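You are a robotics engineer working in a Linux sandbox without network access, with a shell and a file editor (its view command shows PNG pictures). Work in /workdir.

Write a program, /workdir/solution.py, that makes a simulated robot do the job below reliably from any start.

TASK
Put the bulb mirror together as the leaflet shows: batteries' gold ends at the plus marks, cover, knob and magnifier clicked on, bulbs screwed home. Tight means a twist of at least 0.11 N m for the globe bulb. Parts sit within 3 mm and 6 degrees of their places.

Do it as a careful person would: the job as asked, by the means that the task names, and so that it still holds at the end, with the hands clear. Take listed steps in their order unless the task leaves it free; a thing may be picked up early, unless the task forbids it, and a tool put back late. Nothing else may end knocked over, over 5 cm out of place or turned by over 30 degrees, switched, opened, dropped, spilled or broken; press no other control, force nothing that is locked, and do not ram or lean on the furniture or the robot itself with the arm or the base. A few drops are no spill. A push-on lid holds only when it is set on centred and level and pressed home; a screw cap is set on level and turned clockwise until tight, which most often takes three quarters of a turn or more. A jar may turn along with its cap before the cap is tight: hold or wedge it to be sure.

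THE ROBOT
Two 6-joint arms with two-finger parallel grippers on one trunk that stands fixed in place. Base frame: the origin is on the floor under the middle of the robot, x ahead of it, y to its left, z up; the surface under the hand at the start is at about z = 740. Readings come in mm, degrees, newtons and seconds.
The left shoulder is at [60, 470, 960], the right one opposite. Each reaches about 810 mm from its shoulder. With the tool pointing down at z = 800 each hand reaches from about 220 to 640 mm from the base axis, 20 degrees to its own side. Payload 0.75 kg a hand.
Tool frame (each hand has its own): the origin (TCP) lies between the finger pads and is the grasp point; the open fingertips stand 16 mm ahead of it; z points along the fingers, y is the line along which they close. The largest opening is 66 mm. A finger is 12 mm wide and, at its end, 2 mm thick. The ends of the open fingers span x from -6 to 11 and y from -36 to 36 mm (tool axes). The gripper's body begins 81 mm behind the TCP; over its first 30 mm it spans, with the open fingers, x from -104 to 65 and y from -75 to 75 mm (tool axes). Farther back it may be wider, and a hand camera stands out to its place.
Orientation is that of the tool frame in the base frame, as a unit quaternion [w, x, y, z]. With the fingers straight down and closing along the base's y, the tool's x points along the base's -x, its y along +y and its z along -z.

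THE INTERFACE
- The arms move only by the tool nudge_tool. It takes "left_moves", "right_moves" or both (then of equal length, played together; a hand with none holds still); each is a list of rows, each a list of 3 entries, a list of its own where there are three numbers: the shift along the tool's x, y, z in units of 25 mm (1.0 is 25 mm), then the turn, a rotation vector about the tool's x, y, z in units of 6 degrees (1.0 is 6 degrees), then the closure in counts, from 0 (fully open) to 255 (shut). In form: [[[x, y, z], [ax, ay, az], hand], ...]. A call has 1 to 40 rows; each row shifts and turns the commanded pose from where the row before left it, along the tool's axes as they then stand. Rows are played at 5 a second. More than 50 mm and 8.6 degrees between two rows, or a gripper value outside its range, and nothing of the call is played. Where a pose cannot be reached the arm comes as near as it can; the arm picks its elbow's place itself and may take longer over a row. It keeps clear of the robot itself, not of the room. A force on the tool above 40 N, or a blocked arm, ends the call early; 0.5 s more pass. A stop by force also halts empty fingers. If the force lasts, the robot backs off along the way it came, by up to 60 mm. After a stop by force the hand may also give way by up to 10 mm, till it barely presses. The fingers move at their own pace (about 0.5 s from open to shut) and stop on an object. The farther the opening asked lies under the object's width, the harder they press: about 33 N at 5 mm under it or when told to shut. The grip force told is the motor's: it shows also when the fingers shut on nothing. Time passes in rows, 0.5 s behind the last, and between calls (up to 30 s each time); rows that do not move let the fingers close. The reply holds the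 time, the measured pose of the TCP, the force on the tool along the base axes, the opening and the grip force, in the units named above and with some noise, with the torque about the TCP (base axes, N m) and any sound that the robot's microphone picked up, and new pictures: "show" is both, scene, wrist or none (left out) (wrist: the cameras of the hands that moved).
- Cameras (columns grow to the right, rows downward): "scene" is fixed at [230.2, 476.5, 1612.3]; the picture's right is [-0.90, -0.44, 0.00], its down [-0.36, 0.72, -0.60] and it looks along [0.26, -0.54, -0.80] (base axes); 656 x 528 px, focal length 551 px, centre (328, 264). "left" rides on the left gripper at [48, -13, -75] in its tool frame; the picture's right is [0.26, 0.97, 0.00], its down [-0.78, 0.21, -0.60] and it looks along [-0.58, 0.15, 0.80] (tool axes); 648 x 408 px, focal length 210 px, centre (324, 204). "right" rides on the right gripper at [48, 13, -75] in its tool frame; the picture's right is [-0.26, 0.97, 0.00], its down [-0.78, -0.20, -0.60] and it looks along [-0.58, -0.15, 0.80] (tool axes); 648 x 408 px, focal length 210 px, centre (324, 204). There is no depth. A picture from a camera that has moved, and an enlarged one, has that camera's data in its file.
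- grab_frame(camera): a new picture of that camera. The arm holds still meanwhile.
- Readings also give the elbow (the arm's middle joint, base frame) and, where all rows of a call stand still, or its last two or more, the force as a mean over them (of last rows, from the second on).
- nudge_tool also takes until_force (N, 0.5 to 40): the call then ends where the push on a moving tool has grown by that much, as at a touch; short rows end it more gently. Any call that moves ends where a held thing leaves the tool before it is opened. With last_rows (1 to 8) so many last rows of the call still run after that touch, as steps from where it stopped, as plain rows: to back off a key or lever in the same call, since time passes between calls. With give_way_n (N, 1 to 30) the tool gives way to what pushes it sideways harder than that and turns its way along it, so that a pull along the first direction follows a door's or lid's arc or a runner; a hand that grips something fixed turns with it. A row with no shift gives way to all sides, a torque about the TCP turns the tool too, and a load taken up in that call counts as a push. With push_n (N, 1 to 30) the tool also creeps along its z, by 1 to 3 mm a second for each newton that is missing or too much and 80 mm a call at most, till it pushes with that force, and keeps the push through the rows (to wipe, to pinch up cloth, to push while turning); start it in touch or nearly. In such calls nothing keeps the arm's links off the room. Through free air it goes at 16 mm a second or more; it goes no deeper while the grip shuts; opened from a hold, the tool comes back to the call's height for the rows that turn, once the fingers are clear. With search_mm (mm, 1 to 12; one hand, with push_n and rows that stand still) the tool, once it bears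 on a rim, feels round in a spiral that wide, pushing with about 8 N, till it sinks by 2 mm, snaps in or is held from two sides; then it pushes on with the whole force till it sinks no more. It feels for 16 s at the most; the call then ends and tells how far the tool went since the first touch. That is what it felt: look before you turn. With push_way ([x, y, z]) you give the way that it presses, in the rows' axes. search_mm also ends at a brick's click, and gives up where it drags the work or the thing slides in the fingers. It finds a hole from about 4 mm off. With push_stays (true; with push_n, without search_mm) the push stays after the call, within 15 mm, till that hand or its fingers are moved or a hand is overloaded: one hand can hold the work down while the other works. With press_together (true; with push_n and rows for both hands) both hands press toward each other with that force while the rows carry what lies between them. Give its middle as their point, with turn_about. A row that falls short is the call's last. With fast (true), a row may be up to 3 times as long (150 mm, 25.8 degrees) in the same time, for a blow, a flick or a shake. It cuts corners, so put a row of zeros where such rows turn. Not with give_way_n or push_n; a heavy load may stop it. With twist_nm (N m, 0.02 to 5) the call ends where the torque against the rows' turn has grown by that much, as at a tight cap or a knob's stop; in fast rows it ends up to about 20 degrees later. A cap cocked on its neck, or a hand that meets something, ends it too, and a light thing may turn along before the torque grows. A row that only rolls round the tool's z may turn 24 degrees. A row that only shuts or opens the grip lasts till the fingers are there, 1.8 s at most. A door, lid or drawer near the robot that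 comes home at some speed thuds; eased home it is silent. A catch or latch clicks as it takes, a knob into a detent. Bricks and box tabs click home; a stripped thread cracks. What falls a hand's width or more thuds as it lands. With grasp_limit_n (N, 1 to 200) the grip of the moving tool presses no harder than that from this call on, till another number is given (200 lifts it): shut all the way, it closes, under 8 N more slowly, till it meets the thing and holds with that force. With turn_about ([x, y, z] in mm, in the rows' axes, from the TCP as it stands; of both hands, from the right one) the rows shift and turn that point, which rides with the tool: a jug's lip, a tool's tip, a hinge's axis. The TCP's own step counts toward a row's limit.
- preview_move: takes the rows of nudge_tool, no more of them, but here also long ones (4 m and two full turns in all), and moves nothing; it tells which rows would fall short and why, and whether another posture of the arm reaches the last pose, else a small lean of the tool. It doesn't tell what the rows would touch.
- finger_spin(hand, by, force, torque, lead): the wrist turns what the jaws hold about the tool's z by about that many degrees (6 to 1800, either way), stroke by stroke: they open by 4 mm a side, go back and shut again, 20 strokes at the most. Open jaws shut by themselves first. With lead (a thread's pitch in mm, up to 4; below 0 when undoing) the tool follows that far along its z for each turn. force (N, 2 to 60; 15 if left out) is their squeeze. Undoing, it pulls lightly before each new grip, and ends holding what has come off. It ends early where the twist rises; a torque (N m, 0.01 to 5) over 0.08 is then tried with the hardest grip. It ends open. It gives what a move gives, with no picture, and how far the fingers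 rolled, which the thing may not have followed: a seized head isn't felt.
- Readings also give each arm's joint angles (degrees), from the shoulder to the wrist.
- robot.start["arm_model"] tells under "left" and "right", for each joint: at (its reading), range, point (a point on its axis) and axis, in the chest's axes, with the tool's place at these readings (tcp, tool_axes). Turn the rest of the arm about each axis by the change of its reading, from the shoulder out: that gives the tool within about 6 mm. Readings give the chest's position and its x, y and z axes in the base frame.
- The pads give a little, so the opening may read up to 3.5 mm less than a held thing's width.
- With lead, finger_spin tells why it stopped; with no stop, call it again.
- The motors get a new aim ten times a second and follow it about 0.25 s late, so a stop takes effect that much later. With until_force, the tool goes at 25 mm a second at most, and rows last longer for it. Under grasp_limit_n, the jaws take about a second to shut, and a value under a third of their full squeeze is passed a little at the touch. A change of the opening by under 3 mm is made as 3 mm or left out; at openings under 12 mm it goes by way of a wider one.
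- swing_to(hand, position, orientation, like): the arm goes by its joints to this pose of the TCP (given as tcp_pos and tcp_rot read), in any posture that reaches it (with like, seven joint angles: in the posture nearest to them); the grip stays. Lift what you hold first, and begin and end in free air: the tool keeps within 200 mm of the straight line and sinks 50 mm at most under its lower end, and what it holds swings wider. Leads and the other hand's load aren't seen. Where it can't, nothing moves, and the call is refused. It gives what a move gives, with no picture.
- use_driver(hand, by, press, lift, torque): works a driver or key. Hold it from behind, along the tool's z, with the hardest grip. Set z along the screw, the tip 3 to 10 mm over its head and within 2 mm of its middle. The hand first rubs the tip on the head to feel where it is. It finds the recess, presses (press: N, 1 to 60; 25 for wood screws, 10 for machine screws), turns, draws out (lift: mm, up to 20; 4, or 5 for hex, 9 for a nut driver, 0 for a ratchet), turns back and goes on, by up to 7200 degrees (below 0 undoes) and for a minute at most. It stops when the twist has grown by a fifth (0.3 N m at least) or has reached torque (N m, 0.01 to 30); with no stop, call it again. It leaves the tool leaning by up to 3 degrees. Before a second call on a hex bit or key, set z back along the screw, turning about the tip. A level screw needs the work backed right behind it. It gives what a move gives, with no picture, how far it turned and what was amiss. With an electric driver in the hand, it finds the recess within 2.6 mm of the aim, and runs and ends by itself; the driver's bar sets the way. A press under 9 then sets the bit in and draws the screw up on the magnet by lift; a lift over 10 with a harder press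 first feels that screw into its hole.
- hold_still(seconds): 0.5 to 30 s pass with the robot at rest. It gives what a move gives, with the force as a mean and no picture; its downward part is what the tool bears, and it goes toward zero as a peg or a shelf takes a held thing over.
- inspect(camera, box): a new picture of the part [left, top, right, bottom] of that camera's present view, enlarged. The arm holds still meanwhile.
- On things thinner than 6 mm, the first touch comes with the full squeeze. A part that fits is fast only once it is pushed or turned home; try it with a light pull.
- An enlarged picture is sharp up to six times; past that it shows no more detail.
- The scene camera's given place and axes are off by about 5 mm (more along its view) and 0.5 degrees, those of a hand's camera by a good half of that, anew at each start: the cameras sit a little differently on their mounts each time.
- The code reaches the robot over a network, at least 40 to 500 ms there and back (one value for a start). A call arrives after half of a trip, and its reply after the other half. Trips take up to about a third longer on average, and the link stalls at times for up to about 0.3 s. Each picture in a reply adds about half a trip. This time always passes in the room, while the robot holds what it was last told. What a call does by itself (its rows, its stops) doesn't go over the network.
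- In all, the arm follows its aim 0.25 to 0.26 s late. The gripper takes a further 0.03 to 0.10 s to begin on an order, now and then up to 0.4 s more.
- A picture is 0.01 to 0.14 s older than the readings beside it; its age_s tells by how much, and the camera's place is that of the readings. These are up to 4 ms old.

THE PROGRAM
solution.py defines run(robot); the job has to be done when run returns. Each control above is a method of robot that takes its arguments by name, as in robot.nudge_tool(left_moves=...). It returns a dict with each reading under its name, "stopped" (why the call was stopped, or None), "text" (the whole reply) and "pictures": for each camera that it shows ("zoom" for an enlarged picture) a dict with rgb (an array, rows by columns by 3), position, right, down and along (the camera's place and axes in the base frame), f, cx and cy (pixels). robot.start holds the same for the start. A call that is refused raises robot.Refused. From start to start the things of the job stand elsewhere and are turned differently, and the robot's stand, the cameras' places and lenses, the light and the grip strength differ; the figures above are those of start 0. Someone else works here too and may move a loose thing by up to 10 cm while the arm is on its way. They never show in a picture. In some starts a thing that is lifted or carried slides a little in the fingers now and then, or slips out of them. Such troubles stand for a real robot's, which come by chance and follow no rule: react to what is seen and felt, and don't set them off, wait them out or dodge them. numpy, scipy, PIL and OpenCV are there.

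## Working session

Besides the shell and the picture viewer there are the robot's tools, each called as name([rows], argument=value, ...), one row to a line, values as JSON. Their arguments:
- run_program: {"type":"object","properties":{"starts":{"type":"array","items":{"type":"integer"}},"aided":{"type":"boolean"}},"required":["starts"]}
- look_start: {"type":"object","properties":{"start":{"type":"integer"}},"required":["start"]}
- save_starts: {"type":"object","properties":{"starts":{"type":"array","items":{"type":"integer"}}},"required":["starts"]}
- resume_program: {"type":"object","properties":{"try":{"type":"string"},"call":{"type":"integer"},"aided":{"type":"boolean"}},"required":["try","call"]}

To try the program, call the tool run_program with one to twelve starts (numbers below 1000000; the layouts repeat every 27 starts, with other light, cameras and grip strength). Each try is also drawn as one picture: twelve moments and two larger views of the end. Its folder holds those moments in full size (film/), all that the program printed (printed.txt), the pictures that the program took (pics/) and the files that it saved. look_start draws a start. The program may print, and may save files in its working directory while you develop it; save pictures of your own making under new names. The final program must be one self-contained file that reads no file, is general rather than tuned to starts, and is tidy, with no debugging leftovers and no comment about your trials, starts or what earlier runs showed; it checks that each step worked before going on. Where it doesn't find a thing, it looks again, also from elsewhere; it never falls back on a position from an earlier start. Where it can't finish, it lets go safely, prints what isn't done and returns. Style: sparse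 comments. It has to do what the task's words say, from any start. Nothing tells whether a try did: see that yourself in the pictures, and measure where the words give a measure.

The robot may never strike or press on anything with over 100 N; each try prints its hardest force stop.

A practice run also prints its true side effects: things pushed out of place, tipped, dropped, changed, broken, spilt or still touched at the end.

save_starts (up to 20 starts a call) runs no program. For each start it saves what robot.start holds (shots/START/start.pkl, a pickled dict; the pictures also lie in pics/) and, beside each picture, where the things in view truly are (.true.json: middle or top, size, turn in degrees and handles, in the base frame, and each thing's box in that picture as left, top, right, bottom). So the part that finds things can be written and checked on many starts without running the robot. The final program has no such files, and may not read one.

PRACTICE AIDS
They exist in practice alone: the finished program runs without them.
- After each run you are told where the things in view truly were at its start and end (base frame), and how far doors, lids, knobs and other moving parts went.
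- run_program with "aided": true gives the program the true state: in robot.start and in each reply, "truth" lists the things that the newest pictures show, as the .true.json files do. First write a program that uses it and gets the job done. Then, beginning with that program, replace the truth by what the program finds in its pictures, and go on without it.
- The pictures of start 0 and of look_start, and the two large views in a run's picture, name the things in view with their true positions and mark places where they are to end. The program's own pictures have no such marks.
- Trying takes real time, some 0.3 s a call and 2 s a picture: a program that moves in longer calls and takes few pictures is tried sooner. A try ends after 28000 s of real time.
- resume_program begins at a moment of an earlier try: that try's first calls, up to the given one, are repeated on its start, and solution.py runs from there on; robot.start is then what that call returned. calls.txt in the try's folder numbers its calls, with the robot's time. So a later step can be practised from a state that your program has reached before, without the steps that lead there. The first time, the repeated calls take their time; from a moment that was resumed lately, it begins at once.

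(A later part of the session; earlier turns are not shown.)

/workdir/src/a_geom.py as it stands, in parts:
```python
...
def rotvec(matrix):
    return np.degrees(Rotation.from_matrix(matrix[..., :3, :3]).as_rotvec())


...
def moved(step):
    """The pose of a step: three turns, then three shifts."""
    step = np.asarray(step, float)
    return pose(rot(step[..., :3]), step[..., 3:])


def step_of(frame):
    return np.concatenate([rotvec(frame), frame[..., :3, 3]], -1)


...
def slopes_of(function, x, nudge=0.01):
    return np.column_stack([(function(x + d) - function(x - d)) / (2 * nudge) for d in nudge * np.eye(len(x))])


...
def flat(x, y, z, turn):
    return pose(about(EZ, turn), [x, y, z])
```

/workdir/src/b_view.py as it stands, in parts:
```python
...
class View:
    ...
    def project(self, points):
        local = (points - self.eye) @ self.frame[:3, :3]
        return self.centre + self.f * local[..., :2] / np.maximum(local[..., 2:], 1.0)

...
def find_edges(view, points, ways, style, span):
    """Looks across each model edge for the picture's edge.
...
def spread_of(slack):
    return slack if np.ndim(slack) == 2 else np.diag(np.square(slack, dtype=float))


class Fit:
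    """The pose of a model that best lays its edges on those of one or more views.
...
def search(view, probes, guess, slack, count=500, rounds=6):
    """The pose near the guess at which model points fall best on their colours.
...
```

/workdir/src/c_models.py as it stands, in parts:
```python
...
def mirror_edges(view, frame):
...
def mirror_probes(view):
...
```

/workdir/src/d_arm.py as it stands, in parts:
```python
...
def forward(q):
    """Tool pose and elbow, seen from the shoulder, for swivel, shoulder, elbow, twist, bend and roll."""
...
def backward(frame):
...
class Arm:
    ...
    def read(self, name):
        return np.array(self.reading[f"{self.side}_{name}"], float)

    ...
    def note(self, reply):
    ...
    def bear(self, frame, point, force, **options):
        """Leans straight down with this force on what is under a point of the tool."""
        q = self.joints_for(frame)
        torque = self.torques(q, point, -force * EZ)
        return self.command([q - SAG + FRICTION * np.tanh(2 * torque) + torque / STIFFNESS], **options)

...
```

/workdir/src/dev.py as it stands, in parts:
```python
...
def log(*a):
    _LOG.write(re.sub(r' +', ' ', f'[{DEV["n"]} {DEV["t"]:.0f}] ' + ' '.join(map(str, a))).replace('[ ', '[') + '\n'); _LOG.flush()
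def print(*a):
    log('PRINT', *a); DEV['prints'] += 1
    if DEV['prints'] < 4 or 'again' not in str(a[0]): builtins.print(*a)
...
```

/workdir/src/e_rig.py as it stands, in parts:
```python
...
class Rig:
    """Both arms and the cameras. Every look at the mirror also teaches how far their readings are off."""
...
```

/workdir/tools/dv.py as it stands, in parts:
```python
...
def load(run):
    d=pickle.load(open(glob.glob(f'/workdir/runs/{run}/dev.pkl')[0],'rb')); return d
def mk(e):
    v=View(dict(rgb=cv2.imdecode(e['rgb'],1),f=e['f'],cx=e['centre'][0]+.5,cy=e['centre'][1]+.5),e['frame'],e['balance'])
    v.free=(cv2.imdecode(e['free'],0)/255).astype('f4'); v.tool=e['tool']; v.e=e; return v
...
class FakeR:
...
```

View /tmp/a.png

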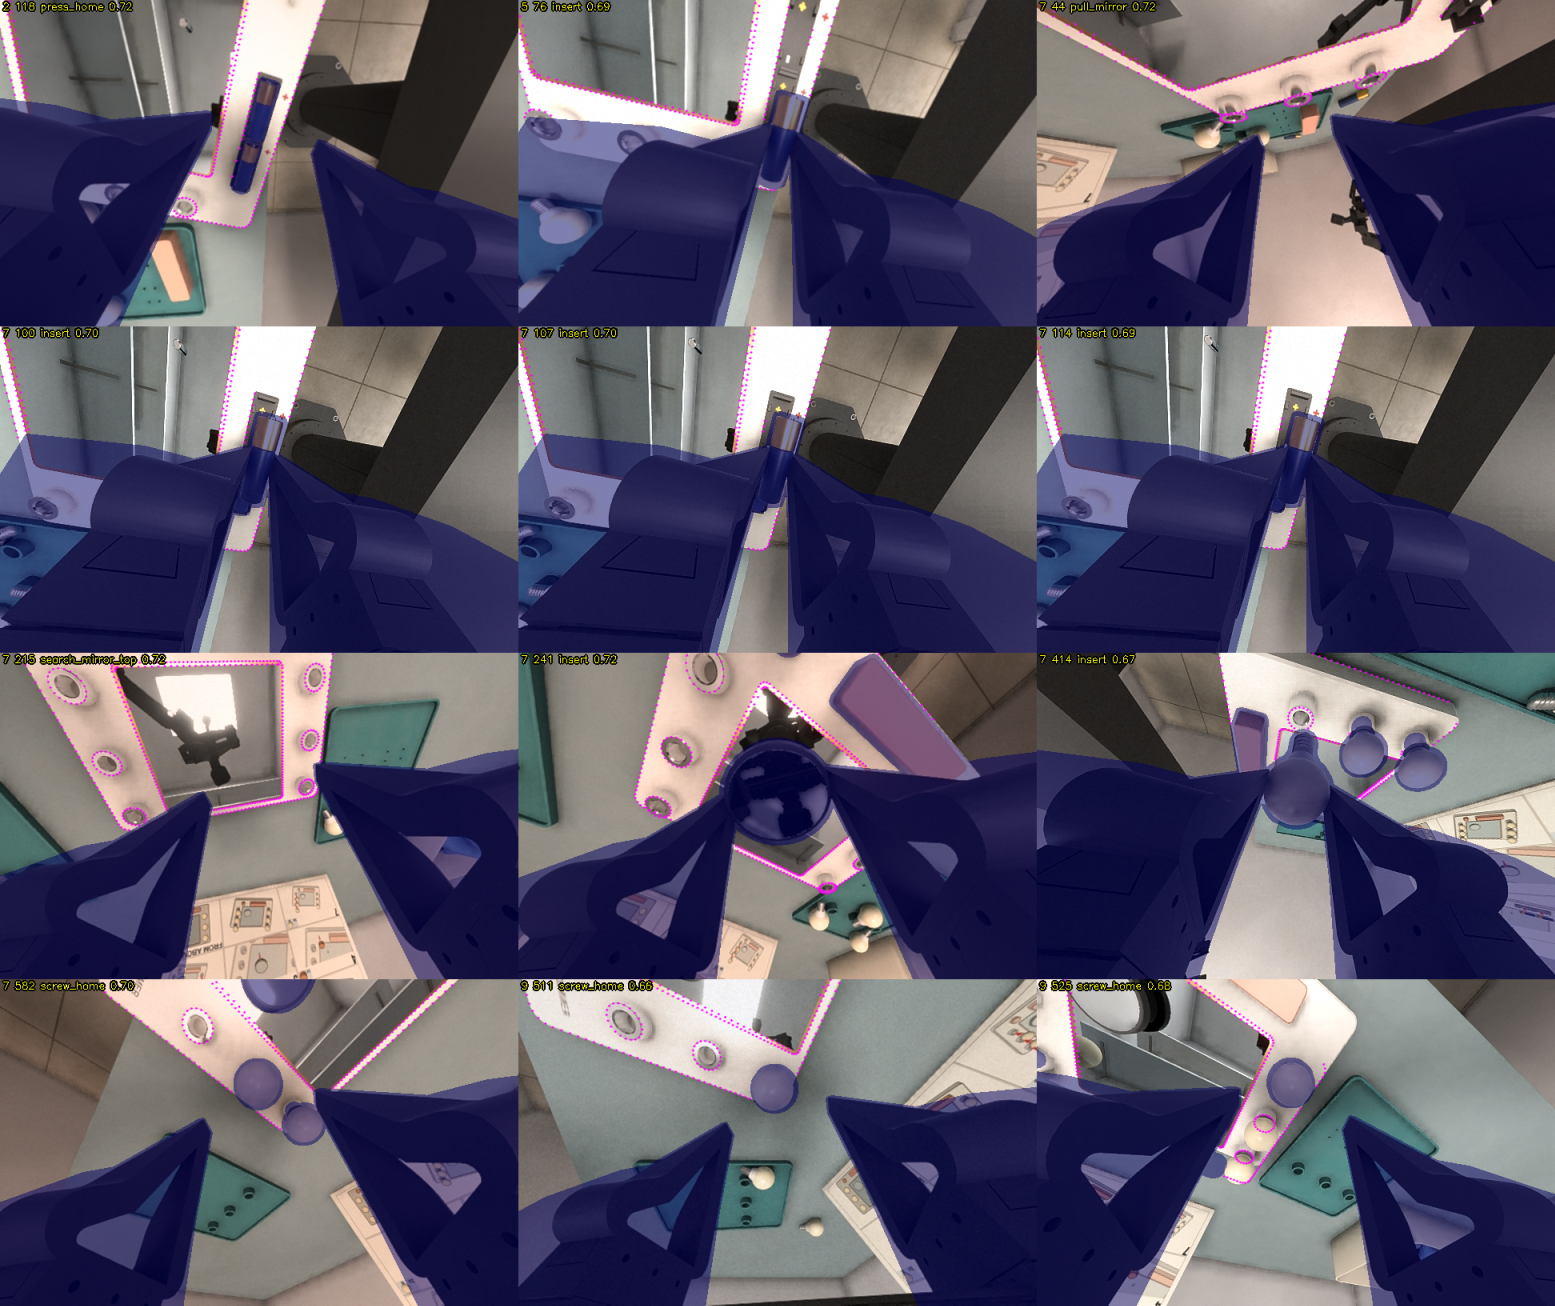

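```bash
cd /workdir; cat src/b_view.py
```

```text
# ---------------------------------------------------------------- pictures and edge fitting

CELL = 5.0
GROUND = np.stack(np.meshgrid(np.arange(200, 880, CELL), np.arange(-780, 680, CELL), [TABLE], indexing="ij"), -1)[:, :, 0]


def ramp(x, low, high):
    return np.clip((x - low) / (high - low), 0, 1)


def glare(light):
    return ramp(light, 232, 246)


def ground(red, blue, light):
    lit = np.maximum(ramp(light, 25, 45), ramp(red, -0.05, -0.12))
    return ramp(red, 0.045, 0.02) * ramp(abs(blue), 0.07, 0.04) * lit * (1 - glare(light))


# How like each colour a pixel is, from its redness, blueness and brightness.
COLOURS = {
    "ground": ground,
    "thing": lambda r, b, v: 1 - ground(r, b, v),
    "tray": lambda r, b, v: ramp(r, -0.13, -0.25) * ramp(abs(b), 0.12, 0.06),
    "copper": lambda r, b, v: ramp(r, 0.12, 0.22) * ramp(r - b, 0.22, 0.38) * ramp(b + r, -0.2, -0.08) * ramp(v, 25, 45),
    "white": lambda r, b, v: ramp(r, -0.03, 0.02) * ramp(r - b, 0.26, 0.16) * ramp(v, 95, 135),
    "grey": lambda r, b, v: ramp(r, -0.03, 0.03) * ramp(r - b, 0.3, 0.2),
    "dark": lambda r, b, v: ramp(v, 105, 75) * ramp(r, -0.12, -0.04) * ramp(abs(b), 0.25, 0.15),
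    "steel": lambda r, b, v: np.maximum((1 - ground(r, b, v)) * ramp(abs(b), 0.1, 0.06) * ramp(r, 0.2, 0.14), glare(v)),
    "cream": lambda r, b, v: np.maximum(ramp(b, -0.04, -0.08) * ramp(r, 0.26, 0.19) * ramp(b, -0.3, -0.22), glare(v)),
    "salmon": lambda r, b, v: np.maximum(ramp(r + v / 1500, 0.2, 0.27) * ramp(b, -0.03, -0.07) * ramp(b, -0.28, -0.2), glare(v)),
    "amber": lambda r, b, v: np.maximum(ramp(b, -0.1, -0.2) * ramp(b, -0.6, -0.45), glare(v)),
    "navy": lambda r, b, v: ramp(b, 0.08, 0.2),
    "gold": lambda r, b, v: ramp(b, -0.2, -0.4),
}


class View:
    """A picture with its camera. Colours are told apart against the table's colour."""

    def __init__(self, picture, frame=None, balance=(1, 1, 1)):
        self.frame = self.given(picture) if frame is None else frame
        self.f = picture["f"]
        self.centre = np.array([picture["cx"], picture["cy"]]) - 0.5
        self.raw = picture["rgb"]
        self.height, self.width = self.raw.shape[:2]
        self.image = cv2.GaussianBlur(self.raw.astype("f4"), (0, 0), 0.8)
        self.white = max(228, self.image[..., 1].max())
        self.free = np.ones(self.raw.shape[:2], "f4")
        self.balance, self.layers = np.array(balance, "f4"), {}

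    @staticmethod
    def given(picture):
        u, _, v = np.linalg.svd(np.column_stack([picture[k] for k in ("right", "down", "along")]))
        return pose(u @ v, picture["position"])

    @property
    def eye(self):
        return self.frame[:3, 3]

    def depth(self, points):
        return (points - self.eye) @ self.frame[:3, 2]

    def project(self, points):
        local = (points - self.eye) @ self.frame[:3, :3]
        return self.centre + self.f * local[..., :2] / np.maximum(local[..., 2:], 1.0)

    def ray(self, pixels):
        slant = (np.asarray(pixels, float) - self.centre) / self.f
        return np.concatenate([slant, np.ones_like(slant[..., :1])], -1) @ self.frame[:3, :3].T

    def on_plane(self, pixels, z):
        ray = self.ray(pixels)
        return self.eye + ray * (z - self.eye[2]) / np.minimum(ray[..., 2:], -1e-3)

    @staticmethod
    def read(layer, pixels):
        listed = np.clip(pixels, -9, 9000).astype("f4").reshape(-1, 2)
        padded = np.pad(listed, ((0, -len(listed) % 256 or 256), (0, 0))).reshape(-1, 256, 2)
        values = cv2.remap(layer, padded, None, cv2.INTER_LINEAR, borderValue=0)
        return values.reshape((-1,) + layer.shape[2:])[:len(listed)].reshape(pixels.shape[:-1] + layer.shape[2:])

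    def sees(self, points):
        return self.read(self.free, self.project(points)) * (self.depth(points) > 15) > 0.99

    def hide(self, points, margin=2):
        """Leaves the outline of these points out of all fits."""
        points = points[self.depth(points) > 3]
        if len(points) > 2:
            hull = cv2.convexHull(np.clip(self.project(points), -2e4, 2e4).round().astype("i4"))
            cv2.fillConvexPoly(self.free, hull, 0)
            cv2.polylines(self.free, [hull], True, 0, max(1, int(2 * margin)))

    def hide_all(self, bodies, margin=2):
        for points in bodies:
            self.hide(points, margin)

    def table_colour(self):
        colours = self.read(self.image, self.project(GROUND[GROUND[..., 0] > 350])) + 4
        red = np.log(colours[:, 0] / colours[:, 1])
        colours = colours[(colours[:, 1] > 95) & (colours[:, 1] < 225) & (red > -0.25) & (red < 0.07)]
        return np.median(colours / colours[:, 1:2], axis=0)

    def hues(self, colours):
        """Redness and blueness as log ratios to green, and brightness."""
        logs = np.log((colours + 4) / self.balance)
        return logs[..., 0] - logs[..., 1], logs[..., 2] - logs[..., 1], colours[..., 1] * 255 / self.white

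    def likeness(self, colour, colours):
        return COLOURS[colour](*self.hues(colours)) if colour else np.ones(colours.shape[:-1])

    def layer(self, colour):
        if colour not in self.layers:
            self.layers[colour] = self.likeness(colour, self.image).astype("f4")
        return self.layers[colour]

    def scale(self, point):
        """Pixels to the mm at this point."""
        return self.f / max(self.depth(point), 30)


def outline(view, points, spacing):
    """Evenly spaced points on the outline of a convex body, each with the way the outline runs."""
    pixels = view.project(points)
    ring = cv2.convexHull(pixels.astype("f4"), clockwise=True, returnPoints=False)[:, 0]
    a, b = ring, np.roll(ring, -1)
    lengths = norm(pixels[b] - pixels[a], axis=1) + 1e-6
    ends = np.cumsum(lengths)
    marks = np.linspace(0, ends[-1], int(np.clip(ends[-1] / spacing, 16, 160)), endpoint=False) + 1e-3
    k = np.minimum(np.searchsorted(ends, marks), len(ends) - 1)
    share = 1 - (ends[k] - marks) / lengths[k]
    way = points[b[k]] - points[a[k]]
    return points[a[k]] + way * share[:, None], unit(way)


def across(view, points, ways):
    """Where edge points show in the picture, with the ways along and out of the edge there."""
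    pixels = view.project(points)
    along = unit(view.project(points + 0.05 * ways) - pixels)
    return pixels, along, np.column_stack([-along[:, 1], along[:, 0]])


def beside(view, points, ways, mm):
    """Points that show this far outside an edge."""
    pixels, _, out = across(view, points, ways)
    depth = view.depth(points)[:, None]
    return view.eye + view.ray(pixels + mm * out * view.f / depth) * depth


def find_edges(view, points, ways, style, span):
    """Looks across each model edge for the picture's edge.

    style = (colour inside, colour outside, weights of the step in red, green and blue going out).
    """
    inside, outside, step = style
    pixels, along, out = across(view, points, ways)
    steps = np.arange(-2 * span - 8, 2 * span + 9) / 2
    line = pixels[:, None] + out[:, None] * steps[:, None]
    colours = sum(view.read(view.image, line + k * along[:, None]) for k in (-1.2, 0, 1.2)) / 3
    free = view.read(view.free, line) > 0.99
    change = colours[:, 10:-6] - colours[:, 6:-10]
    contrast = change @ step if step else norm(change, axis=2) / 1.7
    within, beyond = view.likeness(inside, colours), 1.0
    if outside == "other":
        beyond = 1 - 0.9 * np.minimum(within[:, 12:-4], within[:, 15:-1])
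    elif outside:
        beyond = view.likeness(outside, colours)
        beyond = np.maximum(beyond[:, 12:-4], beyond[:, 15:-1])
    within = np.maximum.reduce([within[:, 1:-15], within[:, 3:-13], within[:, 5:-11]])
    peak = np.zeros_like(contrast, bool)
    peak[:, 1:-1] = (contrast[:, 1:-1] >= contrast[:, :-2]) & (contrast[:, 1:-1] > contrast[:, 2:])
    offsets = steps[8:-8]
    score = np.sqrt(np.clip(contrast - 4, 0, 50)) * within * beyond * (1 - 0.45 * (offsets / span) ** 2)
    score *= peak & free[:, 4:-12] & free[:, 12:-4]
    rows, k = np.arange(len(points)), np.clip(score.argmax(1), 1, len(offsets) - 2)
    a, b, c = contrast[rows, k - 1], contrast[rows, k], contrast[rows, k + 1]
    offset = offsets[k] + 0.5 * np.clip(0.5 * (c - a) / np.maximum(2 * b - a - c, 1e-6), -1, 1)
    seen = view.sees(points)
    return pixels + out * offset[:, None], out, seen & (score[rows, k] > 0.8), seen


def spread_of(slack):
    return slack if np.ndim(slack) == 2 else np.diag(np.square(slack, dtype=float))


class Fit:
    """The pose of a model that best lays its edges on those of one or more views.

    slack: how far the guess may be off, in degrees about and mm along the model's axes.
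    """

    def __init__(self, views, model, guess, slack, spans=(8, 5, 3, 2), start=None):
        self.pose = guess if start is None else start
        prior = inv(spread_of(slack))
        for span in spans:
            pairs = self._match(views, model, span)
            for _ in range(3):
                slopes, errors = self._errors(pairs)
                weights = 1 / (1 + (errors / (0.3 * span)) ** 2) ** 2
                self.firmness = 0.35 * (slopes.T * weights) @ slopes / (0.25 * span) ** 2 + prior
                pull = 0.35 * (slopes.T * weights) @ errors / (0.25 * span) ** 2
                pull -= prior @ step_of(inv(guess) @ self.pose)
                self.pose = self.pose @ moved(np.linalg.solve(self.firmness, pull))
        errors = self._errors(pairs)[1]
        self.hits = int((abs(errors) < 0.55 * spans[-1]).sum())
        self.share = self.hits / max(self.seen, 1)

    def _match(self, views, model, span):
        pairs, self.seen = [], 0
        for view in views:
            for points, ways, style in model(view, self.pose):
                if len(points):
                    found, out, good, seen = find_edges(view, points, ways, style, span)
                    self.seen += int(seen.sum())
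                    pairs.append((view, apply(inv(self.pose), points[good]), found[good], out[good]))
        return pairs

    def _errors(self, pairs):
        slopes, errors = [np.zeros((0, 6))], [np.zeros(0)]
        for view, local, found, out in pairs:
            points = apply(self.pose, local)
            pixels = view.project(points)
            tilt = -((pixels - view.centre) * out).sum(1, keepdims=True)
            push = np.hstack([view.f * out, tilt]) / view.depth(points)[:, None]
            push = push @ view.frame[:3, :3].T @ self.pose[:3, :3]
            slopes.append(np.hstack([np.radians(np.cross(local, push)), push]))
            errors.append(((found - pixels) * out).sum(1))
        return np.vstack(slopes), np.concatenate(errors)

    def doubt(self, point=(0, 0, 0)):
        """Spread in mm of a model point, along the model's axes."""
        slope = np.hstack([np.radians(np.cross(np.eye(3), point)).T, np.eye(3)])
        return np.sqrt(np.diag(slope @ inv(self.firmness) @ slope.T))


def search(view, probes, guess, slack, count=500, rounds=6):
    """The pose near the guess at which model points fall best on their colours.

    probes: (points, layer, weight), each layer being 1 on its colour and 0 off it.
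    """
    probes = [(points, (2 * layer - 1) * view.free, weight) for points, layer, weight in probes]
    prior = spread_of(slack)
    middle, spread = np.zeros(6), prior
    for _ in range(rounds):
        steps = CHANCE.multivariate_normal(middle, spread, count)
        steps[0] = middle
        poses = guess @ moved(steps)
        score = -0.004 * (steps @ inv(prior) * steps).sum(1)
        for points, layer, weight in probes:
            score += weight * view.read(layer, view.project(apply(poses, points))).mean(1)
        best = steps[np.argsort(-score)[:count // 14]]
        middle, spread = best.mean(0), 1.3 * np.cov(best.T) + prior * 1e-3
    return poses[score.argmax()]


def agreement(view, probes, frame):
    """How well model points fall on their colours, from -1 to 1. It is less where over a third is hidden."""
    score = shown = total = 0
    for points, layer, weight in probes:
        pixels = view.project(apply(frame, points))
        free = view.read(view.free, pixels)
        score += weight * ((2 * view.read(layer, pixels) - 1) * free).mean()
        shown, total = shown + weight * free.mean(), total + weight
    return score / max(shown, 0.65 * total)


def sweep(view, probes, z, turns):
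    """Level poses all over the table at which model points fall well on their colours, best first."""
    places = GROUND + (z - TABLE) * EZ
    maps = [view.read((2 * layer - 1) * view.free, view.project(places)) * (view.depth(places) > 15) for _, layer, _ in probes]
    half = int(max(norm(points[:, :2], axis=1).max() for points, _, _ in probes) / CELL) + 1
    scores = np.zeros((len(turns),) + places.shape[:2], "f4")
    for score, turn in zip(scores, turns):
        for (points, _, weight), plan in zip(probes, maps):
            kernel = np.zeros((2 * half + 1,) * 2, "f4")
            cells = (points @ about(EZ, turn).T / CELL).round().astype(int) + half
            np.add.at(kernel, (cells[:, 0], cells[:, 1]), weight / len(points))
            score += cv2.filter2D(plan.astype("f4"), -1, kernel, borderType=cv2.BORDER_CONSTANT)
    score = scores.max(0) / sum(weight for _, _, weight in probes) + CHANCE.uniform(0, 1e-4, places.shape[:2])
    peaks = np.argwhere((score == cv2.dilate(score, np.ones((9, 9)))) & (score > 0.1))
    peaks = sorted(map(tuple, peaks), key=lambda peak: -score[peak])
    return [(flat(*places[i, j], turns[scores[:, i, j].argmax()]), score[i, j]) for i, j in peaks]
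```

```bash
cd /workdir; cat > /tmp/p.py <<'E'
exec(open('/workdir/tools/dv.py').read())
F=pickle.load(open('/tmp/F.pkl','rb'))
names=['frame','glass','far','near','holder','sock']
done=set()
for s,e in F:
    if s in (5,11) and s in done: continue
    done.add(s)
    v=mk(e); out=np.zeros((6,4))
    for k,(P,W,st) in enumerate(mirror_edges(v,e['fit'])):
        if not len(P): continue
        f,o,g,seen=find_edges(v,P,W,st,2); err=((f-v.project(P))*o).sum(1)
        f2,o2,g2,_=find_edges(v,P,W,(None,None,st[2]),2); err2=((f2-v.project(P))*o2).sum(1)
        out[min(k,5)]+=seen.sum(),g.sum(),(g&(abs(err)<1.1)).sum(),(g2&(abs(err2)<1.1)).sum()
    print(s,e['n'],' '.join(f'{n}:{a:.0f}/{b:.0f}/{c:.0f}/{d:.0f}' for n,(a,b,c,d) in zip(names,out) if a),'innov',step_of(inv(e['mirror'])@e['fit']).round(1))
E
python /tmp/p.py
```

```text
2 118 frame:65/48/47/47 glass:27/14/14/14 far:65/65/65/65 holder:17/0/0/1 sock:16/11/10/10 innov [-0.  -0.1 -0.  -0.1 -0.2 -0.1]
5 76 frame:76/61/61/61 glass:51/37/35/37 far:22/18/18/18 holder:22/5/5/22 sock:7/7/4/4 innov [-0.1 -0.2  0.1 -0.1 -0.3  0.7]
7 44 frame:66/66/66/66 glass:23/23/23/23 far:72/65/56/56 holder:4/4/4/4 sock:60/15/11/11 innov [ -0.    0.   -4.8  -6.7 -12.   -0. ]
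7 100 frame:44/29/28/28 glass:28/15/15/16 far:38/38/38/38 holder:10/4/4/10 innov [-0.1 -0.  -0.   0.1  0.2 -0.3]
7 107 frame:43/26/26/26 glass:27/14/13/14 far:36/35/35/35 holder:3/2/2/3 innov [-0.1 -0.   0.  -2.5  0.2  0.1]
7 114 frame:41/26/25/25 glass:27/13/13/15 far:34/33/33/33 holder:3/1/1/3 innov [-0.  -0.1  0.  -0.5 -0.1  0.1]
7 215 frame:155/130/129/129 glass:38/18/15/18 far:87/85/85/85 sock:119/70/56/56 innov [0.  0.  0.  0.1 0.1 0.3]
7 241 frame:118/92/90/90 glass:37/20/19/20 far:86/68/66/66 sock:83/65/56/58 innov [ 0.   0.  -0.  -0.2  0.1 -0.1]
7 414 frame:55/53/38/38 far:32/30/29/29 near:26/13/13/25 sock:20/8/5/5 innov [ 0.1 -0.  -0.   2.  -0.4 -0.2]
7 582 frame:69/52/51/51 glass:13/2/2/2 far:54/54/54/54 sock:20/6/2/2 innov [-0.  -0.1 -0.1 -0.1  0.   0.1]
9 511 frame:55/31/31/31 glass:24/7/7/8 far:53/53/53/53 sock:40/29/23/23 innov [-0.   0.1 -0.2  0.4 -1.  -0.2]
9 525 frame:90/72/70/70 glass:30/19/19/20 far:44/34/30/30 sock:40/20/20/25 innov [ 0.1 -0.1 -0.2  1.2 -0.3  0.2]
11 479 frame:60/39/39/39 glass:21/3/3/3 far:58/54/54/54 sock:34/20/20/20 innov [ 0.  -0.1 -0.7 -0.2 -0.5 -0.3]
12 806 frame:104/82/81/81 glass:36/21/21/22 far:44/40/40/40 sock:14/0/0/0 innov [ 0.1 -0.1  0.3 -0.8 -0.7 -0.3]
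12 891 frame:152/111/111/111 glass:31/8/8/9 far:52/49/49/49 innov [-0.  -0.   0.   0.4 -0.1 -0.4]
```

```bash
cd /workdir; cat > /tmp/p.py <<'E'
exec(open('/workdir/tools/dv.py').read())
V=[]
for s in (0,2,5,6,7,9,10,11,12):
    V+=[(s,e) for e in load(f'020_start{s}')['views'] if e['tag']=='mirror' and e['act'] not in('find_mirror','calibrate')]
sh=np.array([e['share'] for s,e in V]); print(len(V),np.percentile(sh,[0,1,5,10,25,50,90]))
rng=np.random.default_rng(1); R=[]
for i in rng.choice(len(V),110,replace=False):
    s,e=V[i]; v=mk(e); a=rng.uniform(0,6.28); r=rng.uniform(8,70)
    G=e['fit']@flat(r*np.cos(a),r*np.sin(a),0,rng.normal(0,4))
    for doubt in (1.5,12):
        slack=2*spread_of([.1,.1,doubt/2.5,doubt,doubt,.3])+spread_of([0.3,0.3,0.3,1,1,1])
        fit=Fit([v],mirror_edges,G,slack)
        for _ in range(3):
            if fit.share<0.87:
                fit=max(fit,Fit([v],mirror_edges,G,slack,start=search(v,mirror_probes(v),G,slack)),key=lambda f:f.share)
        off=norm(step_of(inv(e['fit'])@fit.pose)[3:])
        R.append((doubt,r,off,fit.share,fit.hits,e['share'],fit.doubt()[:2].max()))
R=np.array(R)
for d in (1.5,12):
    W=R[(R[:,0]==d)&(R[:,2]>3)]; print(d,'wrong',len(W),'of',(R[:,0]==d).sum()); print(W[np.argsort(-W[:,3])][:10,1:])
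E
time python /tmp/p.py
```

```text
392 [0.61 0.62 0.64 0.68 0.75 0.86 0.95]
1.5 wrong 103 of 110
[[ 11.46   5.71   0.69  88.     0.76   2.29]
 [ 14.45   3.98   0.67 104.     0.7    0.2 ]
 [ 47.2   42.17   0.62 127.     0.92   1.28]
 [ 62.84  60.18   0.6  113.     0.93   0.97]
 [ 35.7   34.06   0.6  149.     0.83   0.24]
 [ 17.57  16.78   0.57 134.     0.8    1.82]
 [ 24.57  22.25   0.53  72.     0.94   2.04]
 [ 21.22  16.71   0.45 115.     0.81   0.37]
 [ 51.27  49.66   0.43  77.     0.78   0.48]
 [ 55.01  53.46   0.41 132.     0.92   0.49]]
12 wrong 26 of 110
[[ 55.66  13.89   0.95  96.     0.99  17.  ]
 [ 47.17   3.13   0.81 161.     0.83   0.25]
 [ 42.47   3.09   0.65  78.     0.97   0.74]
 [ 47.2   53.48   0.62 123.     0.92   0.82]
 [ 62.84  67.14   0.61 114.     0.93   0.86]
 [ 59.54  28.42   0.48 124.     0.82   0.24]
 [ 54.25  79.     0.47  71.     0.81   0.56]
 [ 64.59  41.49   0.47 111.     0.82   0.64]
 [ 55.07  26.7    0.42  76.     0.95   0.58]
 [ 60.51  48.49   0.42  43.     0.99   0.85]]
real	1m9.029s
user	1m7.513s
sys	0m0.316s
```

```bash
cd /workdir; sed -n '/^\[8[0-9] /,/^\[196 /p' runs/020_start2/log.txt | grep -v -E " mirror | loose " | cut -c1-190 | head -90
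```

```text
[82 200] fit battery share 0.76 hits 91 change [0.4 -2.9 0.2 -0.2 -0.5 -1.3] true-est [2.4 0.5 1.3] tilt 9/3
[82 200] FETCH battery 1
[82 200] pickup battery 1 cost 1.4 left [454.8 292.1 751.3] tilt 10 q [-20. 50. 99. -10. 56. -51.]
[85 208] fit battery share 0.98 hits 125 change [-0. 0. -0.5 0.2 -0.2 0.5] true-est [-0.5 1.2 0.3] tilt 11/0
[85 208] pickup battery 1 cost 1.3 left [454.5 291.8 751.7] tilt 10 q [-20. 50. 99. -10. 56. -51.]
[91 215] settle x3 z 763.7 elbow 98 tilt 10 off [-1.9 0.5 -1.6] F [3.7 -0.5 -0.5] w 29.6
[94 218] fit battery held share 0.90 hits 69 change [0. 1.5 -0.5 -0.4 0.1 -0.9] true-est [-0.8 0.9 1.9] tilt 13/2
[94 218] INSERT left battery 1
[96 222] fit battery held share 0.69 hits 53 change [-0. 3.3 -0.6 0.1 0. 0.3] true-est [2.8 -0.5 -0.1] tilt 12/3
[102 229] settle x5 z 791.0 elbow 121 tilt 15 off [-0.5 0.9 -0.5] F [-1.8 2.4 0.6] w 13.0
[104 232] bear6 from z 781.2 off [0.4 0.6 -1.2] F [1.9 -4. 14.5] w 13.0
[105 232] bear12 from z 780.0 off [0.4 0.6 -0.1] F [3.9 -5.6 20. ] w 13.0
[108 236] PRESS_HOME battery 1
[110 238] settle x0 z 791.0 elbow 121 tilt 15 off [0.4 0.5 2. ] F [0.6 -2. 1.9] w 0.0
[112 241] bear8 from z 787.7 off [1.4 -0.6 -0.3] F [6.9 -9.9 13.4] w 0.0
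[113 242] bear14 from z 787.4 off [1. -0.3 -0.1] F [7. -10.1 18.8] w 0.0
[114 242] bear19 from z 787.3 off [1.1 -0.4 0. ] F [7.1 -10. 25.9] w 0.0
[115 243] bear24 from z 787.2 off [1. -0.3 0.1] F [9.3 -14. 31.4] w 0.0
[118 248] FIND_MIRROR
[122 259] PRESS_HOME battery 1
[126 268] settle x2 z 791.0 elbow 121 tilt 15 off [-1.1 0.3 -2.6] F [4.2 -6.9 -2.8] w 0.0
[128 269] bear8 from z 787.4 off [0.1 -1.1 0.1] F [5.4 -7.7 15.1] w 0.0
[129 270] bear14 from z 787.5 off [-0.1 -1.1 0. ] F [7.4 -11.9 19.9] w 0.0
[130 271] bear19 from z 787.5 off [-0.1 -1.1 0.1] F [7.5 -10.9 25.3] w 0.0
[131 272] bear24 from z 787.5 off [-0. -0.9 0.1] F [9.7 -15.2 32.2] w 0.0
[135 277] fit battery share 0.88 hits 112 change [0.1 -4.1 0.4 -1. -0.4 -0.3] true-est [3.5 -0.8 4.3] tilt 17/4
[135 277] PRINT battery 1 did not click; trying again
[135 277] PRESS_HOME battery 1
[138 281] settle x1 z 791.0 elbow 121 tilt 15 off [-0. -0.1 0.6] F [-3.2 6.1 0.3] w 0.0
[140 284] bear8 from z 787.3 off [1.2 -1.6 0.3] F [3. -5.3 14.9] w 0.0
[141 284] bear14 from z 787.5 off [0.5 -1. -0.2] F [6.2 -9.7 19.9] w 0.0
[142 285] bear19 from z 787.2 off [0.5 -1. 0.1] F [9.4 -14.1 24.5] w 0.0
[143 286] bear24 from z 787.2 off [0.5 -1. 0.1] F [10.6 -17.1 30.8] w 0.0
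[147 291] fit battery share 0.88 hits 112 change [0.1 -3.4 0.5 -0.7 -0.3 -0.4] true-est [3.6 -0.5 4.4] tilt 16/3
[147 291] FETCH cover
[147 291] pickup cover cost 1.5 left [434.1 187.9 757.6] tilt 4 q [-35. 50. 100. -4. 49. 48.]
[150 298] fit cover share 1.00 hits 160 change [0.4 -0.2 0. 0.1 -0.1 -0.1] true-est [1.1 1.2 0.7] tilt 0/1
[150 298] pickup cover cost 1.3 left [432.9 187.8 758.3] tilt 4 q [-36. 50. 100. -4. 49. 47.]
[155 305] settle x2 z 767.8 elbow 100 tilt 4 off [0.7 -0.8 0.3] F [5.2 -3.5 -3.3] w 44.9
[158 308] fit cover held share 0.78 hits 79 change [0.6 0.4 -0. -0.6 0.2 0.4] true-est [0.4 1.8 0.7] tilt 1/1
[158 308] INSERT left cover
[160 311] fit cover held share 0.82 hits 81 change [-0.5 -0.2 -0. -0.5 -0.2 -0.5] true-est [2.7 0.8 1.2] tilt 1/1
[165 316] settle x4 z 800.0 elbow 126 tilt 4 off [0.1 -0.6 0.5] F [-0.6 -0.4 2. ] w 28.1
[167 319] bear6 from z 783.5 off [-1. 0.3 -0.4] F [-1.9 1.5 10.1] w 28.1
[168 320] bear12 from z 783.1 off [-0.6 0.7 -0.7] F [3.4 -6.6 19.3] w 28.1
[171 323] PRESS_HOME cover
[175 328] settle x2 z 795.5 elbow 127 tilt 4 off [-0.2 0.4 -1.1] F [0.5 -0.9 -2.6] w 0.0
[177 330] bear8 from z 790.7 off [-0.2 -0.4 -0. ] F [3.5 -6.9 16.9] w 0.0
[178 331] bear14 from z 790.6 off [-0.3 -0.2 0. ] F [5.6 -9.4 22.9] w 0.0
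[179 331] bear19 from z 790.7 off [-0.3 -0.2 -0. ] F [4.9 -7.8 25.8] w 0.0
[180 332] bear24 from z 790.7 off [-0.4 -0. -0.1] F [5.1 -8.4 31.3] w 0.0
[184 337] fit cover share 0.92 hits 142 change [-1.5 -3.6 -0.3 -3.3 -1.4 2.4] true-est [2.6 0.6 0.6] tilt 4/4
[184 337] PRINT cover did not click; trying again
[184 337] PRESS_HOME cover
[187 341] settle x1 z 795.5 elbow 127 tilt 4 off [-0.6 -0.3 -0.4] F [-3.3 6. 1.5] w 0.0
[189 343] bear8 from z 791.0 off [-0.1 -1. -0. ] F [3.3 -6.2 17. ] w 0.0
[190 344] bear14 from z 790.9 off [-0.1 -0.9 -0.1] F [5.9 -11.1 21.3] w 0.0
[191 345] bear19 from z 790.8 off [-0.1 -0.8 0. ] F [6.9 -12.8 27. ] w 0.0
[192 346] bear24 from z 790.9 off [-0.1 -0.7 -0. ] F [6.2 -9.7 30.5] w 0.0
[196 351] fit cover share 0.93 hits 141 change [2.1 -2.7 -0.4 -3.9 -1. 2.5] true-est [2.6 0.8 0.5] tilt 4/3
```

```bash
cd /workdir; cat > tools/ins.py <<'E'
import sys,re,glob
SEAT=dict(battery=776,cover=780,knob=776.5,magnifier=781,bulb=775)
rows=[]
for d in sorted(glob.glob(f'/workdir/runs/{sys.argv[1]}_start*'),key=lambda d:int(d.split('start')[-1])):
    cur=None; s=d.split('start')[-1]; act=''
    for l in open(d+'/log.txt'):
        m=re.match(r'\[(\d+) (\d+)\] (.*)',l)
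        if not m: continue
        n,t,x=m.groups()
        if re.match('[A-Z_]{4,}',x) and not x.startswith('PRINT'):
            act=x.split()[0]
            if act=='INSERT':
                kind=[k for k in SEAT if k in x][0]; cur=dict(kind=kind,s=f'{s}/{n}{x[7].upper()}',o=[]); rows.append(cur)
            elif act=='PRESS_HOME' and cur: cur['o'].append('|P')
            elif act in('FETCH',): cur=None
            continue
        if not cur or act not in('INSERT','PRESS_HOME'): continue
        if m:=re.search(r'settle x(\d+) z \S+ elbow (\d+) tilt (\d+) off \[(\S+) (\S+)',x):
            if act=='INSERT': cur['o'].append(f'e{m[2]} t{m[3]} m{(float(m[4])**2+float(m[5])**2)**.5:.1f}')
        elif m:=re.search(r'bear(\d+) from z (\S+) off \[(\S+) (\S+) (\S+) ?\]',x):
            if act=='INSERT': cur['o'].append(f'{float(m[2])-SEAT[cur["kind"]]:.1f}>{float(m[2])+float(m[5])-SEAT[cur["kind"]]:.1f}')
            else: cur['o'].append(m[1])
        elif 'snap' in x: cur['o'].append('SNAP')
        elif x.startswith('PRINT'): cur['o'].append('!'+x[6:].replace('; trying again','')[-14:])
        elif 'text' in x and 'stopped' in x: cur['o'].append('stop')
        elif 'text' in x: cur['o'].append('"'+x[18:60]+'"')
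for kind in sys.argv[2:]:
    print(kind)
    for r in rows:
        if r['kind']==kind and len(r['o'])>1: print(' ',r['s'],' '.join(r['o'])[:150])
E
python tools/ins.py 020 battery cover knob magnifier
```

```text
battery
  0/67L e129 t5 m0.5 4.9>3.6 SNAP 3.7>-0.3 |P
  0/90L e138 t15 m0.9 3.9>3.0 SNAP 3.0>-0.6 |P
  2/68L e123 t1 m0.5 4.2>3.6 3.6>1.8 SNAP |P
  2/94L e121 t15 m1.0 5.2>4.0 4.0>3.9 |P 8 14 19 24 !t where it was |P 8 14 19 24 ! did not click |P 8 14 19 24
  3/77L e141 t20 m0.4 3.7>1.3 SNAP 1.3>-0.8 |P
  3/104L e136 t10 m0.5 4.0>0.5 SNAP 0.5>-1.4 |P
  4/67R e147 t16 m0.5 4.5>4.4 4.5>1.6 SNAP |P
  4/109R e95 t25 m0.7 SNAP 3.4>1.1 |P
  5/115L stop ! the left hand
  5/130L e128 t15 m1.6 15.8>15.9 stop "eard: thud" ! did not enter
  5/143L e107 t35 m0.6 2.3>2.6 2.6>2.9 |P SNAP 8
  6/70L e123 t5 m0.2 4.3>3.1 SNAP 3.1>-0.3 |P
  6/96L e131 t14 m0.6 4.1>3.8 3.8>2.3 SNAP |P
  7/72L e124 t1 m0.6 4.2>2.5 SNAP 2.5>-0.1 |P
  7/120L e123 t14 m0.2 5.4>4.1 SNAP 4.1>1.1 |P
  8/70R e85 t10 m0.7 4.1>3.9 3.9>2.0 |P SNAP 8
  8/129R e87 t10 m0.6 4.4>4.2 4.2>2.6 |P 8 SNAP 14
  9/79L e133 t10 m0.7 4.4>1.7 1.7>1.5 |P SNAP 8
  9/111L e127 t1 m0.6 SNAP 4.7>2.4 |P
  10/87L e126 t16 m1.4 4.8>4.0 SNAP 4.0>0.0 |P
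  10/117L e122 t38 m0.9 SNAP 2.6>0.7 |P
  11/57R e132 t31 m0.6 3.0>1.9 SNAP 1.9>-0.8 |P
  11/91R e66 t30 m1.8 3.0>2.6 2.6>2.4 |P SNAP 8
  12/72R e66 t40 m0.5 5.7>2.7 2.7>1.4 |P 8 14 19 24 ! did not click |P 8 14 19 24 ! did not click |P 8 14 19 SNAP 24
  12/152R e75 t10 m0.7 3.4>3.2 3.2>3.2 |P 8 14 19 24 SNAP ! did not click |P 8 14 19 24 ! did not click |P 8 14 19 24 ! did not click |P 8 14 19 24 ! did not cl
cover
  0/119L e131 t12 m0.6 -0.2>-0.3 -0.4>-0.7 SNAP |P
  2/158L e126 t4 m0.6 3.5>3.1 3.1>2.4 |P 8 14 19 24 ! did not click |P 8 14 19 24 ! did not click |P 8 14 19 24 ! did not click |P 8 14 19 24 ! did not click |
  3/132L e133 t19 m0.3 1.0>-0.2 -0.2>-1.1 |P SNAP 8
  4/158R e97 t27 m0.3 0.9>0.5 0.5>0.1 |P SNAP 8
  6/123L e126 t12 m0.6 SNAP 0.3>-1.0 |P
  7/145L e122 t8 m0.7 1.0>0.6 SNAP 0.6>-0.6 |P
  8/162R e61 t40 m0.2 1.1>0.3 0.3>0.3 |P 8 14 19 SNAP 24
  9/136L e122 t12 m0.9 SNAP 0.7>-0.3 |P
  10/158L e131 t16 m1.3 SNAP 0.7>-0.5 |P
  11/140R e77 t19 m0.4 0.8>0.6 0.6>0.3 |P 8 14 SNAP 19
  12/265R e76 t15 m0.8 0.1>0.0 0.1>-0.2 |P 8 14 19 SNAP 24
knob
  0/145R e94 t18 m0.6 0.1>-0.6 -0.6>-2.1 |P 8 SNAP 14
  3/188R e126 t2 m0.9 -3.5>-6.5 -6.4>-6.7 |P 8 14 19 stop 24 !t where it was |P 8 14 19 stop 24 !t where it was |P 8 14 19 stop 24 !t where it was |P 8 14 19 2
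  4/189R e117 t26 m0.7 0.6>0.2 0.2>0.1 |P SNAP 8
  6/147R e80 t2 m0.1 1.0>0.3 0.3>0.1 |P 8 SNAP 14
  7/175R e78 t10 m0.2 1.0>0.7 0.7>0.7 |P 8 14 19 SNAP 24
  8/195R e114 t2 m1.7 0.7>0.0 0.0>-0.8 |P 8 SNAP 14
  9/164R e107 t9 m2.3 5.6>2.7 2.7>0.0 |P 8 14 SNAP 19
  10/185R e88 t10 m0.4 6.2>3.7 3.7>1.1 |P 8 14 19 24 ! did not click |P 8 14 SNAP 19
  11/171R e114 t7 m0.6 5.9>1.0 SNAP 1.1>-1.2 |P
  12/299R e105 t13 m0.5 -0.1>-0.5 -0.5>-0.6 |P 8 14 19 24 ! did not click |P 8 14 19 24
magnifier
  0/184R e106 t4 m0.4 0.8>0.4 0.5>-0.4 |P 8 14 SNAP 19
  4/218R e117 t3 m0.3 1.3>1.0 SNAP 1.0>-0.1 |P
  6/183R e110 t5 m0.1 0.9>0.3 0.3>-1.3 |P 8 SNAP 14
  7/245R e111 t3 m0.8 1.0>0.5 0.5>-0.1 SNAP |P
  8/231R e124 t5 m0.5 1.0>0.7 0.7>0.5 |P 8 SNAP 14
  9/201R e118 t10 m0.4 7.6>1.4 1.3>0.4 |P SNAP 8
  10/228R e121 t1 m0.5 0.6>0.4 0.4>0.0 |P 8 SNAP 14
  11/198R e125 t1 m0.5 1.3>1.0 1.0>0.0 |P 8 14 19 SNAP 24
  12/343R e120 t0 m1.4 0.1>-0.5 -0.5>-1.1 |P 8 SNAP 14
```

```bash
cd /workdir; sed -n '/^\[14[0-9] /,/^\[21[0-9] /p' runs/020_start3/log.txt | cut -c1-210 | sed -n '4,60p'; grep -n -E "text|held" runs/020_start5/log.txt | cut -c1-200 | head -20
```

```text
[148 332] text: nudge_tool heard: snap
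[148 332] bear8 from z 790.2 off [0.5 -1.4 -1.3] F [7.1 -10.5 10.9] w 0.0
[151 336] mirror l share 0.90 hits 327 innov [0.1 0.2 -0. -0.6 0. -0.7] M [401.3 -90.2 -180.3] true [402.0, -88.0, -180.0]
[152 336] fit cover share 0.71 hits 113 change [0.3 -0.7 0.1 -0.5 0.5 -2.4] true-est [-0.3 2.9 0.4] tilt 0/1
[152 336] FETCH knob
[152 336] pickup knob cost 0.7 right [371.9 -299.7 749.7] tilt 4 q [25. 38. 75. 8. 40. 34.]
[155 350] loose kn(373,-299) bu(482,160) bu(544,310) bu(519,235) bu(522,-315) bu(526,-385) bu(506,-558) ma(419,-441)
[156 350] fit knob share 0.79 hits 105 change [0. -0. 0. -0.1 -0.2 -0.6] true-est [1.7 2.7 1.2] tilt 0/0
[156 350] pickup knob cost 0.8 right [373.3 -299.7 748.8] tilt 4 q [25. 39. 76. 8. 40. 34.]
[160 357] settle x1 z 759.9 elbow 76 tilt 4 off [0.4 -0.5 1.1] F [-0.1 1. 1.9] w 43.7
[163 360] fit knob held share 0.74 hits 64 change [0.6 1.9 0. -0.2 0.1 0.8] true-est [1.8 2.6 0.2] tilt 1/2
[163 360] INSERT right knob
[164 368] mirror r share 0.44 hits 47 innov [0. 0.3 0.2 -2. -0.3 -0.6] M [401.3 -90.2 -180.3] true [402.0, -88.0, -180.0]
[164 368] mirror r share 0.44 hits 47 innov [0.1 0.2 0.2 -2.1 -0.3 -0.7] M [401.3 -90.2 -180.3] true [402.0, -88.0, -180.0]
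[164 368] PRINT the mirror is not where it was; trying again
[164 368] FIND_MIRROR
[167 374] mirror scene share 0.02 hits 1 innov [-0. -0. 0. -0. -0.3 -0.2] M [805. 650. -40.] true [402.0, -88.0, -180.0]
[168 374] mirror scene share 0.04 hits 2 innov [0.1 0. -0.4 0. 2. 1.1] M [845. 630. -40.] true [402.0, -88.0, -180.0]
[170 380] mirror l share 0.95 hits 169 innov [0.3 0.4 -0.3 0. -5. -0.3] M [399.6 -89.9 179.6] true [402.0, -88.0, -180.0]
[170 380] FETCH knob
[170 380] SURVEY knob
[172 384] loose bu(482,160) bu(544,310) bu(519,235) bu(522,-315) bu(526,-385) bu(506,-558) ma(419,-441)
[173 387] loose bu(482,160) bu(544,310) bu(519,235) bu(522,-315) bu(526,-385) bu(506,-558) ma(419,-441)
[174 393] loose bu(482,160) bu(544,310) bu(519,235) bu(522,-315) bu(526,-385) bu(506,-558) ma(419,-441)
[175 396] loose bu(482,160) bu(544,310) bu(519,235) bu(522,-315) bu(526,-385) bu(506,-558) ma(419,-441)
[176 398] text: nudge_tool heard: thud
[177 403] text: nudge_tool heard: thud
[178 407] loose bu(482,160) bu(544,310) bu(519,235) bu(506,-564) bu(522,-315) ma(419,-441) bu(526,-385)
[179 411] loose bu(482,160) bu(544,310) bu(519,235) bu(506,-564) bu(523,-316) ma(419,-441) bu(526,-385)
[180 415] loose bu(482,160) bu(544,310) bu(519,235) bu(506,-564) bu(523,-316) ma(419,-441) bu(526,-385)
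[181 419] loose bu(482,160) bu(544,310) bu(519,235) bu(506,-564) bu(523,-316) ma(419,-441) bu(526,-385)
[183 424] loose bu(482,160) bu(544,310) bu(519,235) bu(506,-564) bu(523,-316) ma(419,-441) bu(526,-385)
[183 424] SEARCH_MIRROR_TOP
[185 432] mirror l share 0.91 hits 361 innov [0. 0.4 0.1 -2.8 1.2 -0.4] M [401.1 -91.1 179.8] true [402.0, -88.0, -180.0]
[185 432] loose bu(482,160) bu(544,310) bu(519,235) bu(506,-564) bu(523,-316) ma(419,-441) bu(526,-385)
[188 445] mirror r share 0.92 hits 303 innov [0. 0.3 -0. -0.6 -0.5 -1. ] M [401.1 -90.2 179.7] true [402.0, -88.0, -180.0]
[188 445] loose bu(482,160) bu(544,310) bu(519,235) bu(506,-564) bu(523,-316) ma(419,-441) bu(526,-385)
[188 445] PRINT no knob was found; trying again
[188 445] INSERT right knob
[189 455] mirror r share 0.74 hits 131 innov [0.1 0.4 0. -0.9 -0. -0.4] M [401.3 -90.2 179.7] true [402.0, -88.0, -180.0]
[190 455] fit knob held share 0.05 hits 6 change [0.1 0.2 -0. -1. 0.1 -0.2] no truth
[196 463] settle x5 z 787.5 elbow 126 tilt 2 off [0.7 0.6 -0.2] F [2.6 4.4 -0.1] w 65.8
[198 465] bear6 from z 773.0 off [-1.4 -4.2 -3. ] F [-0.2 0.8 9.6] w 65.8
[199 466] bear12 from z 770.1 off [-1.1 -3.8 -0.3] F [-1.1 0.1 20.4] w 65.2
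[202 470] PRESS_HOME knob
[205 474] settle x1 z 790.5 elbow 127 tilt 2 off [0.8 -0.7 -1.3] F [-1.2 -0.9 0.8] w 0.0
[207 477] bear8 from z 782.1 off [-2.5 -6.9 -10.5] F [1.4 1.2 2. ] w 0.0
[208 478] bear14 from z 771.5 off [-3.6 -9.2 -7.4] F [0.3 -1.1 21.6] w 0.0
[209 478] bear19 from z 764.1 off [-3.6 -9.2 -0.1] F [-3.6 -7.9 31. ] w 0.0
[210 480] text: nudge_tool stopped in row 1 (right hand): the force on the tool passed its limit at 43 N (the readings are from after the stop)
45:[75 212] fit battery held share 0.92 hits 78 change [0. -0.8 -0.1 -0.6 -0. 0.2] true-est [-1.3 2.4 0.4] tilt 10/1
107:[116 356] text: nudge_tool stopped in row 27 (left hand): the held thing left the tool
115:[130 378] fit battery held share 0.88 hits 58 change [-0. -0.3 -0.5 0.1 0.3 1. ] true-est [-0.7 1.3 0.5] tilt 0/0
118:[132 381] fit battery held share 0.79 hits 53 change [0. 0.6 0.6 -0.6 0.2 0.3] true-est [-0.2 1.6 0.9] tilt 0/1
121:[141 404] text: nudge_tool the left tool went since the first touch: [-19.4, 0.5, -7.3] | stopped in row 3 (left hand): it sank and bears again, or is held from two sides
122:[142 405] text: nudge_tool heard: thud
126:[145 408] fit battery held share 0.85 hits 44 change [-0. 19.4 -0. 0.8 0.2 2.8] true-est [-0.8 2.7 1.4] tilt 22/20
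132:[161 429] text: nudge_tool heard: snap
```

```bash
cd /workdir; cat > /tmp/p.py <<'E'
exec(open('/workdir/tools/dv.py').read())
X=[];Y=[];S=[]
for s in (0,2,6,7,9,10,11,12):
    d=load(f'020_start{s}'); L=open(f'/workdir/runs/020_start{s}/log.txt').read()
    ns=[int(m[1]) for m in re.finditer(r'\[(\d+) \d+\] bear(14|19|24)',L)]
    rec={r[0]:r for r in d['rec']}; rig=Rig(FakeR(s))
    for n in ns:
        a,b=rec[n-1],rec[n]
        if 'snap' in a[3]['text']+b[3]['text'] or b[3]['stopped']: continue
        side='left' if 'left_moves' in b[2] else 'right'; arm=rig.left if side=='left' else rig.right
        def st(r):
            arm.note(r[3]); q=arm.q.copy(); T=forward(q)[0]
            J=slopes_of(lambda x:np.r_[forward(x)[0][:3,3]/1000,np.radians(rotvec(forward(x)[0][:3,:3]@T[:3,:3].T))],q)*180/np.pi
            return q,T,J.T@np.r_[arm.read('wrist_force'),arm.read('wrist_torque')]
        q0,T0,t0=st(a); q1,T1,t1=st(b)
        row=b[2][side+'_moves'][0]; step=np.r_[np.array(row[1])*6,np.array(row[0])*25]
        qa=q0+[0,2,-1,0,.5,0]
        da=backward(forward(qa)[0]@moved(step))-qa
        X.append(da-(q1-q0)); Y.append(-(t1-t0)); S.append((s,side=='left'))
X=np.array(X);Y=np.array(Y);S=np.array(S)
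for j in range(6): k=X[:,j]@Y[:,j]/(X[:,j]@X[:,j]); print(j,'K %.2f'%k,'rms x %.2f'%np.sqrt((X[:,j]**2).mean()),'res %.2f'%np.std(Y[:,j]-k*X[:,j]))
for s in sorted(set(map(tuple,S))):
    m=(S==s).all(1); print(s,m.sum(),[(round(float(X[m,j]@Y[m,j]/(X[m,j]@X[m,j])),2)) for j in (1,2,4)])
E
python /tmp/p.py
```

```text
0 K 1.38 rms x 0.05 res 0.35
1 K 4.24 rms x 0.73 res 0.88
2 K 5.56 rms x 0.40 res 1.13
3 K 0.10 rms x 0.24 res 0.17
4 K 1.69 rms x 0.22 res 0.52
5 K 0.02 rms x 0.30 res 0.03
(np.int64(0), np.int64(0)) 1 [4.01, 2.4, 2.19]
(np.int64(2), np.int64(1)) 39 [4.17, 5.34, 1.65]
(np.int64(7), np.int64(0)) 2 [4.67, 5.3, 2.03]
(np.int64(9), np.int64(0)) 1 [4.9, 5.9, -124.23]
(np.int64(10), np.int64(0)) 4 [5.5, 7.15, 2.03]
(np.int64(11), np.int64(0)) 3 [3.02, 2.81, -2.18]
(np.int64(12), np.int64(0)) 34 [4.33, 6.26, 1.82]
```

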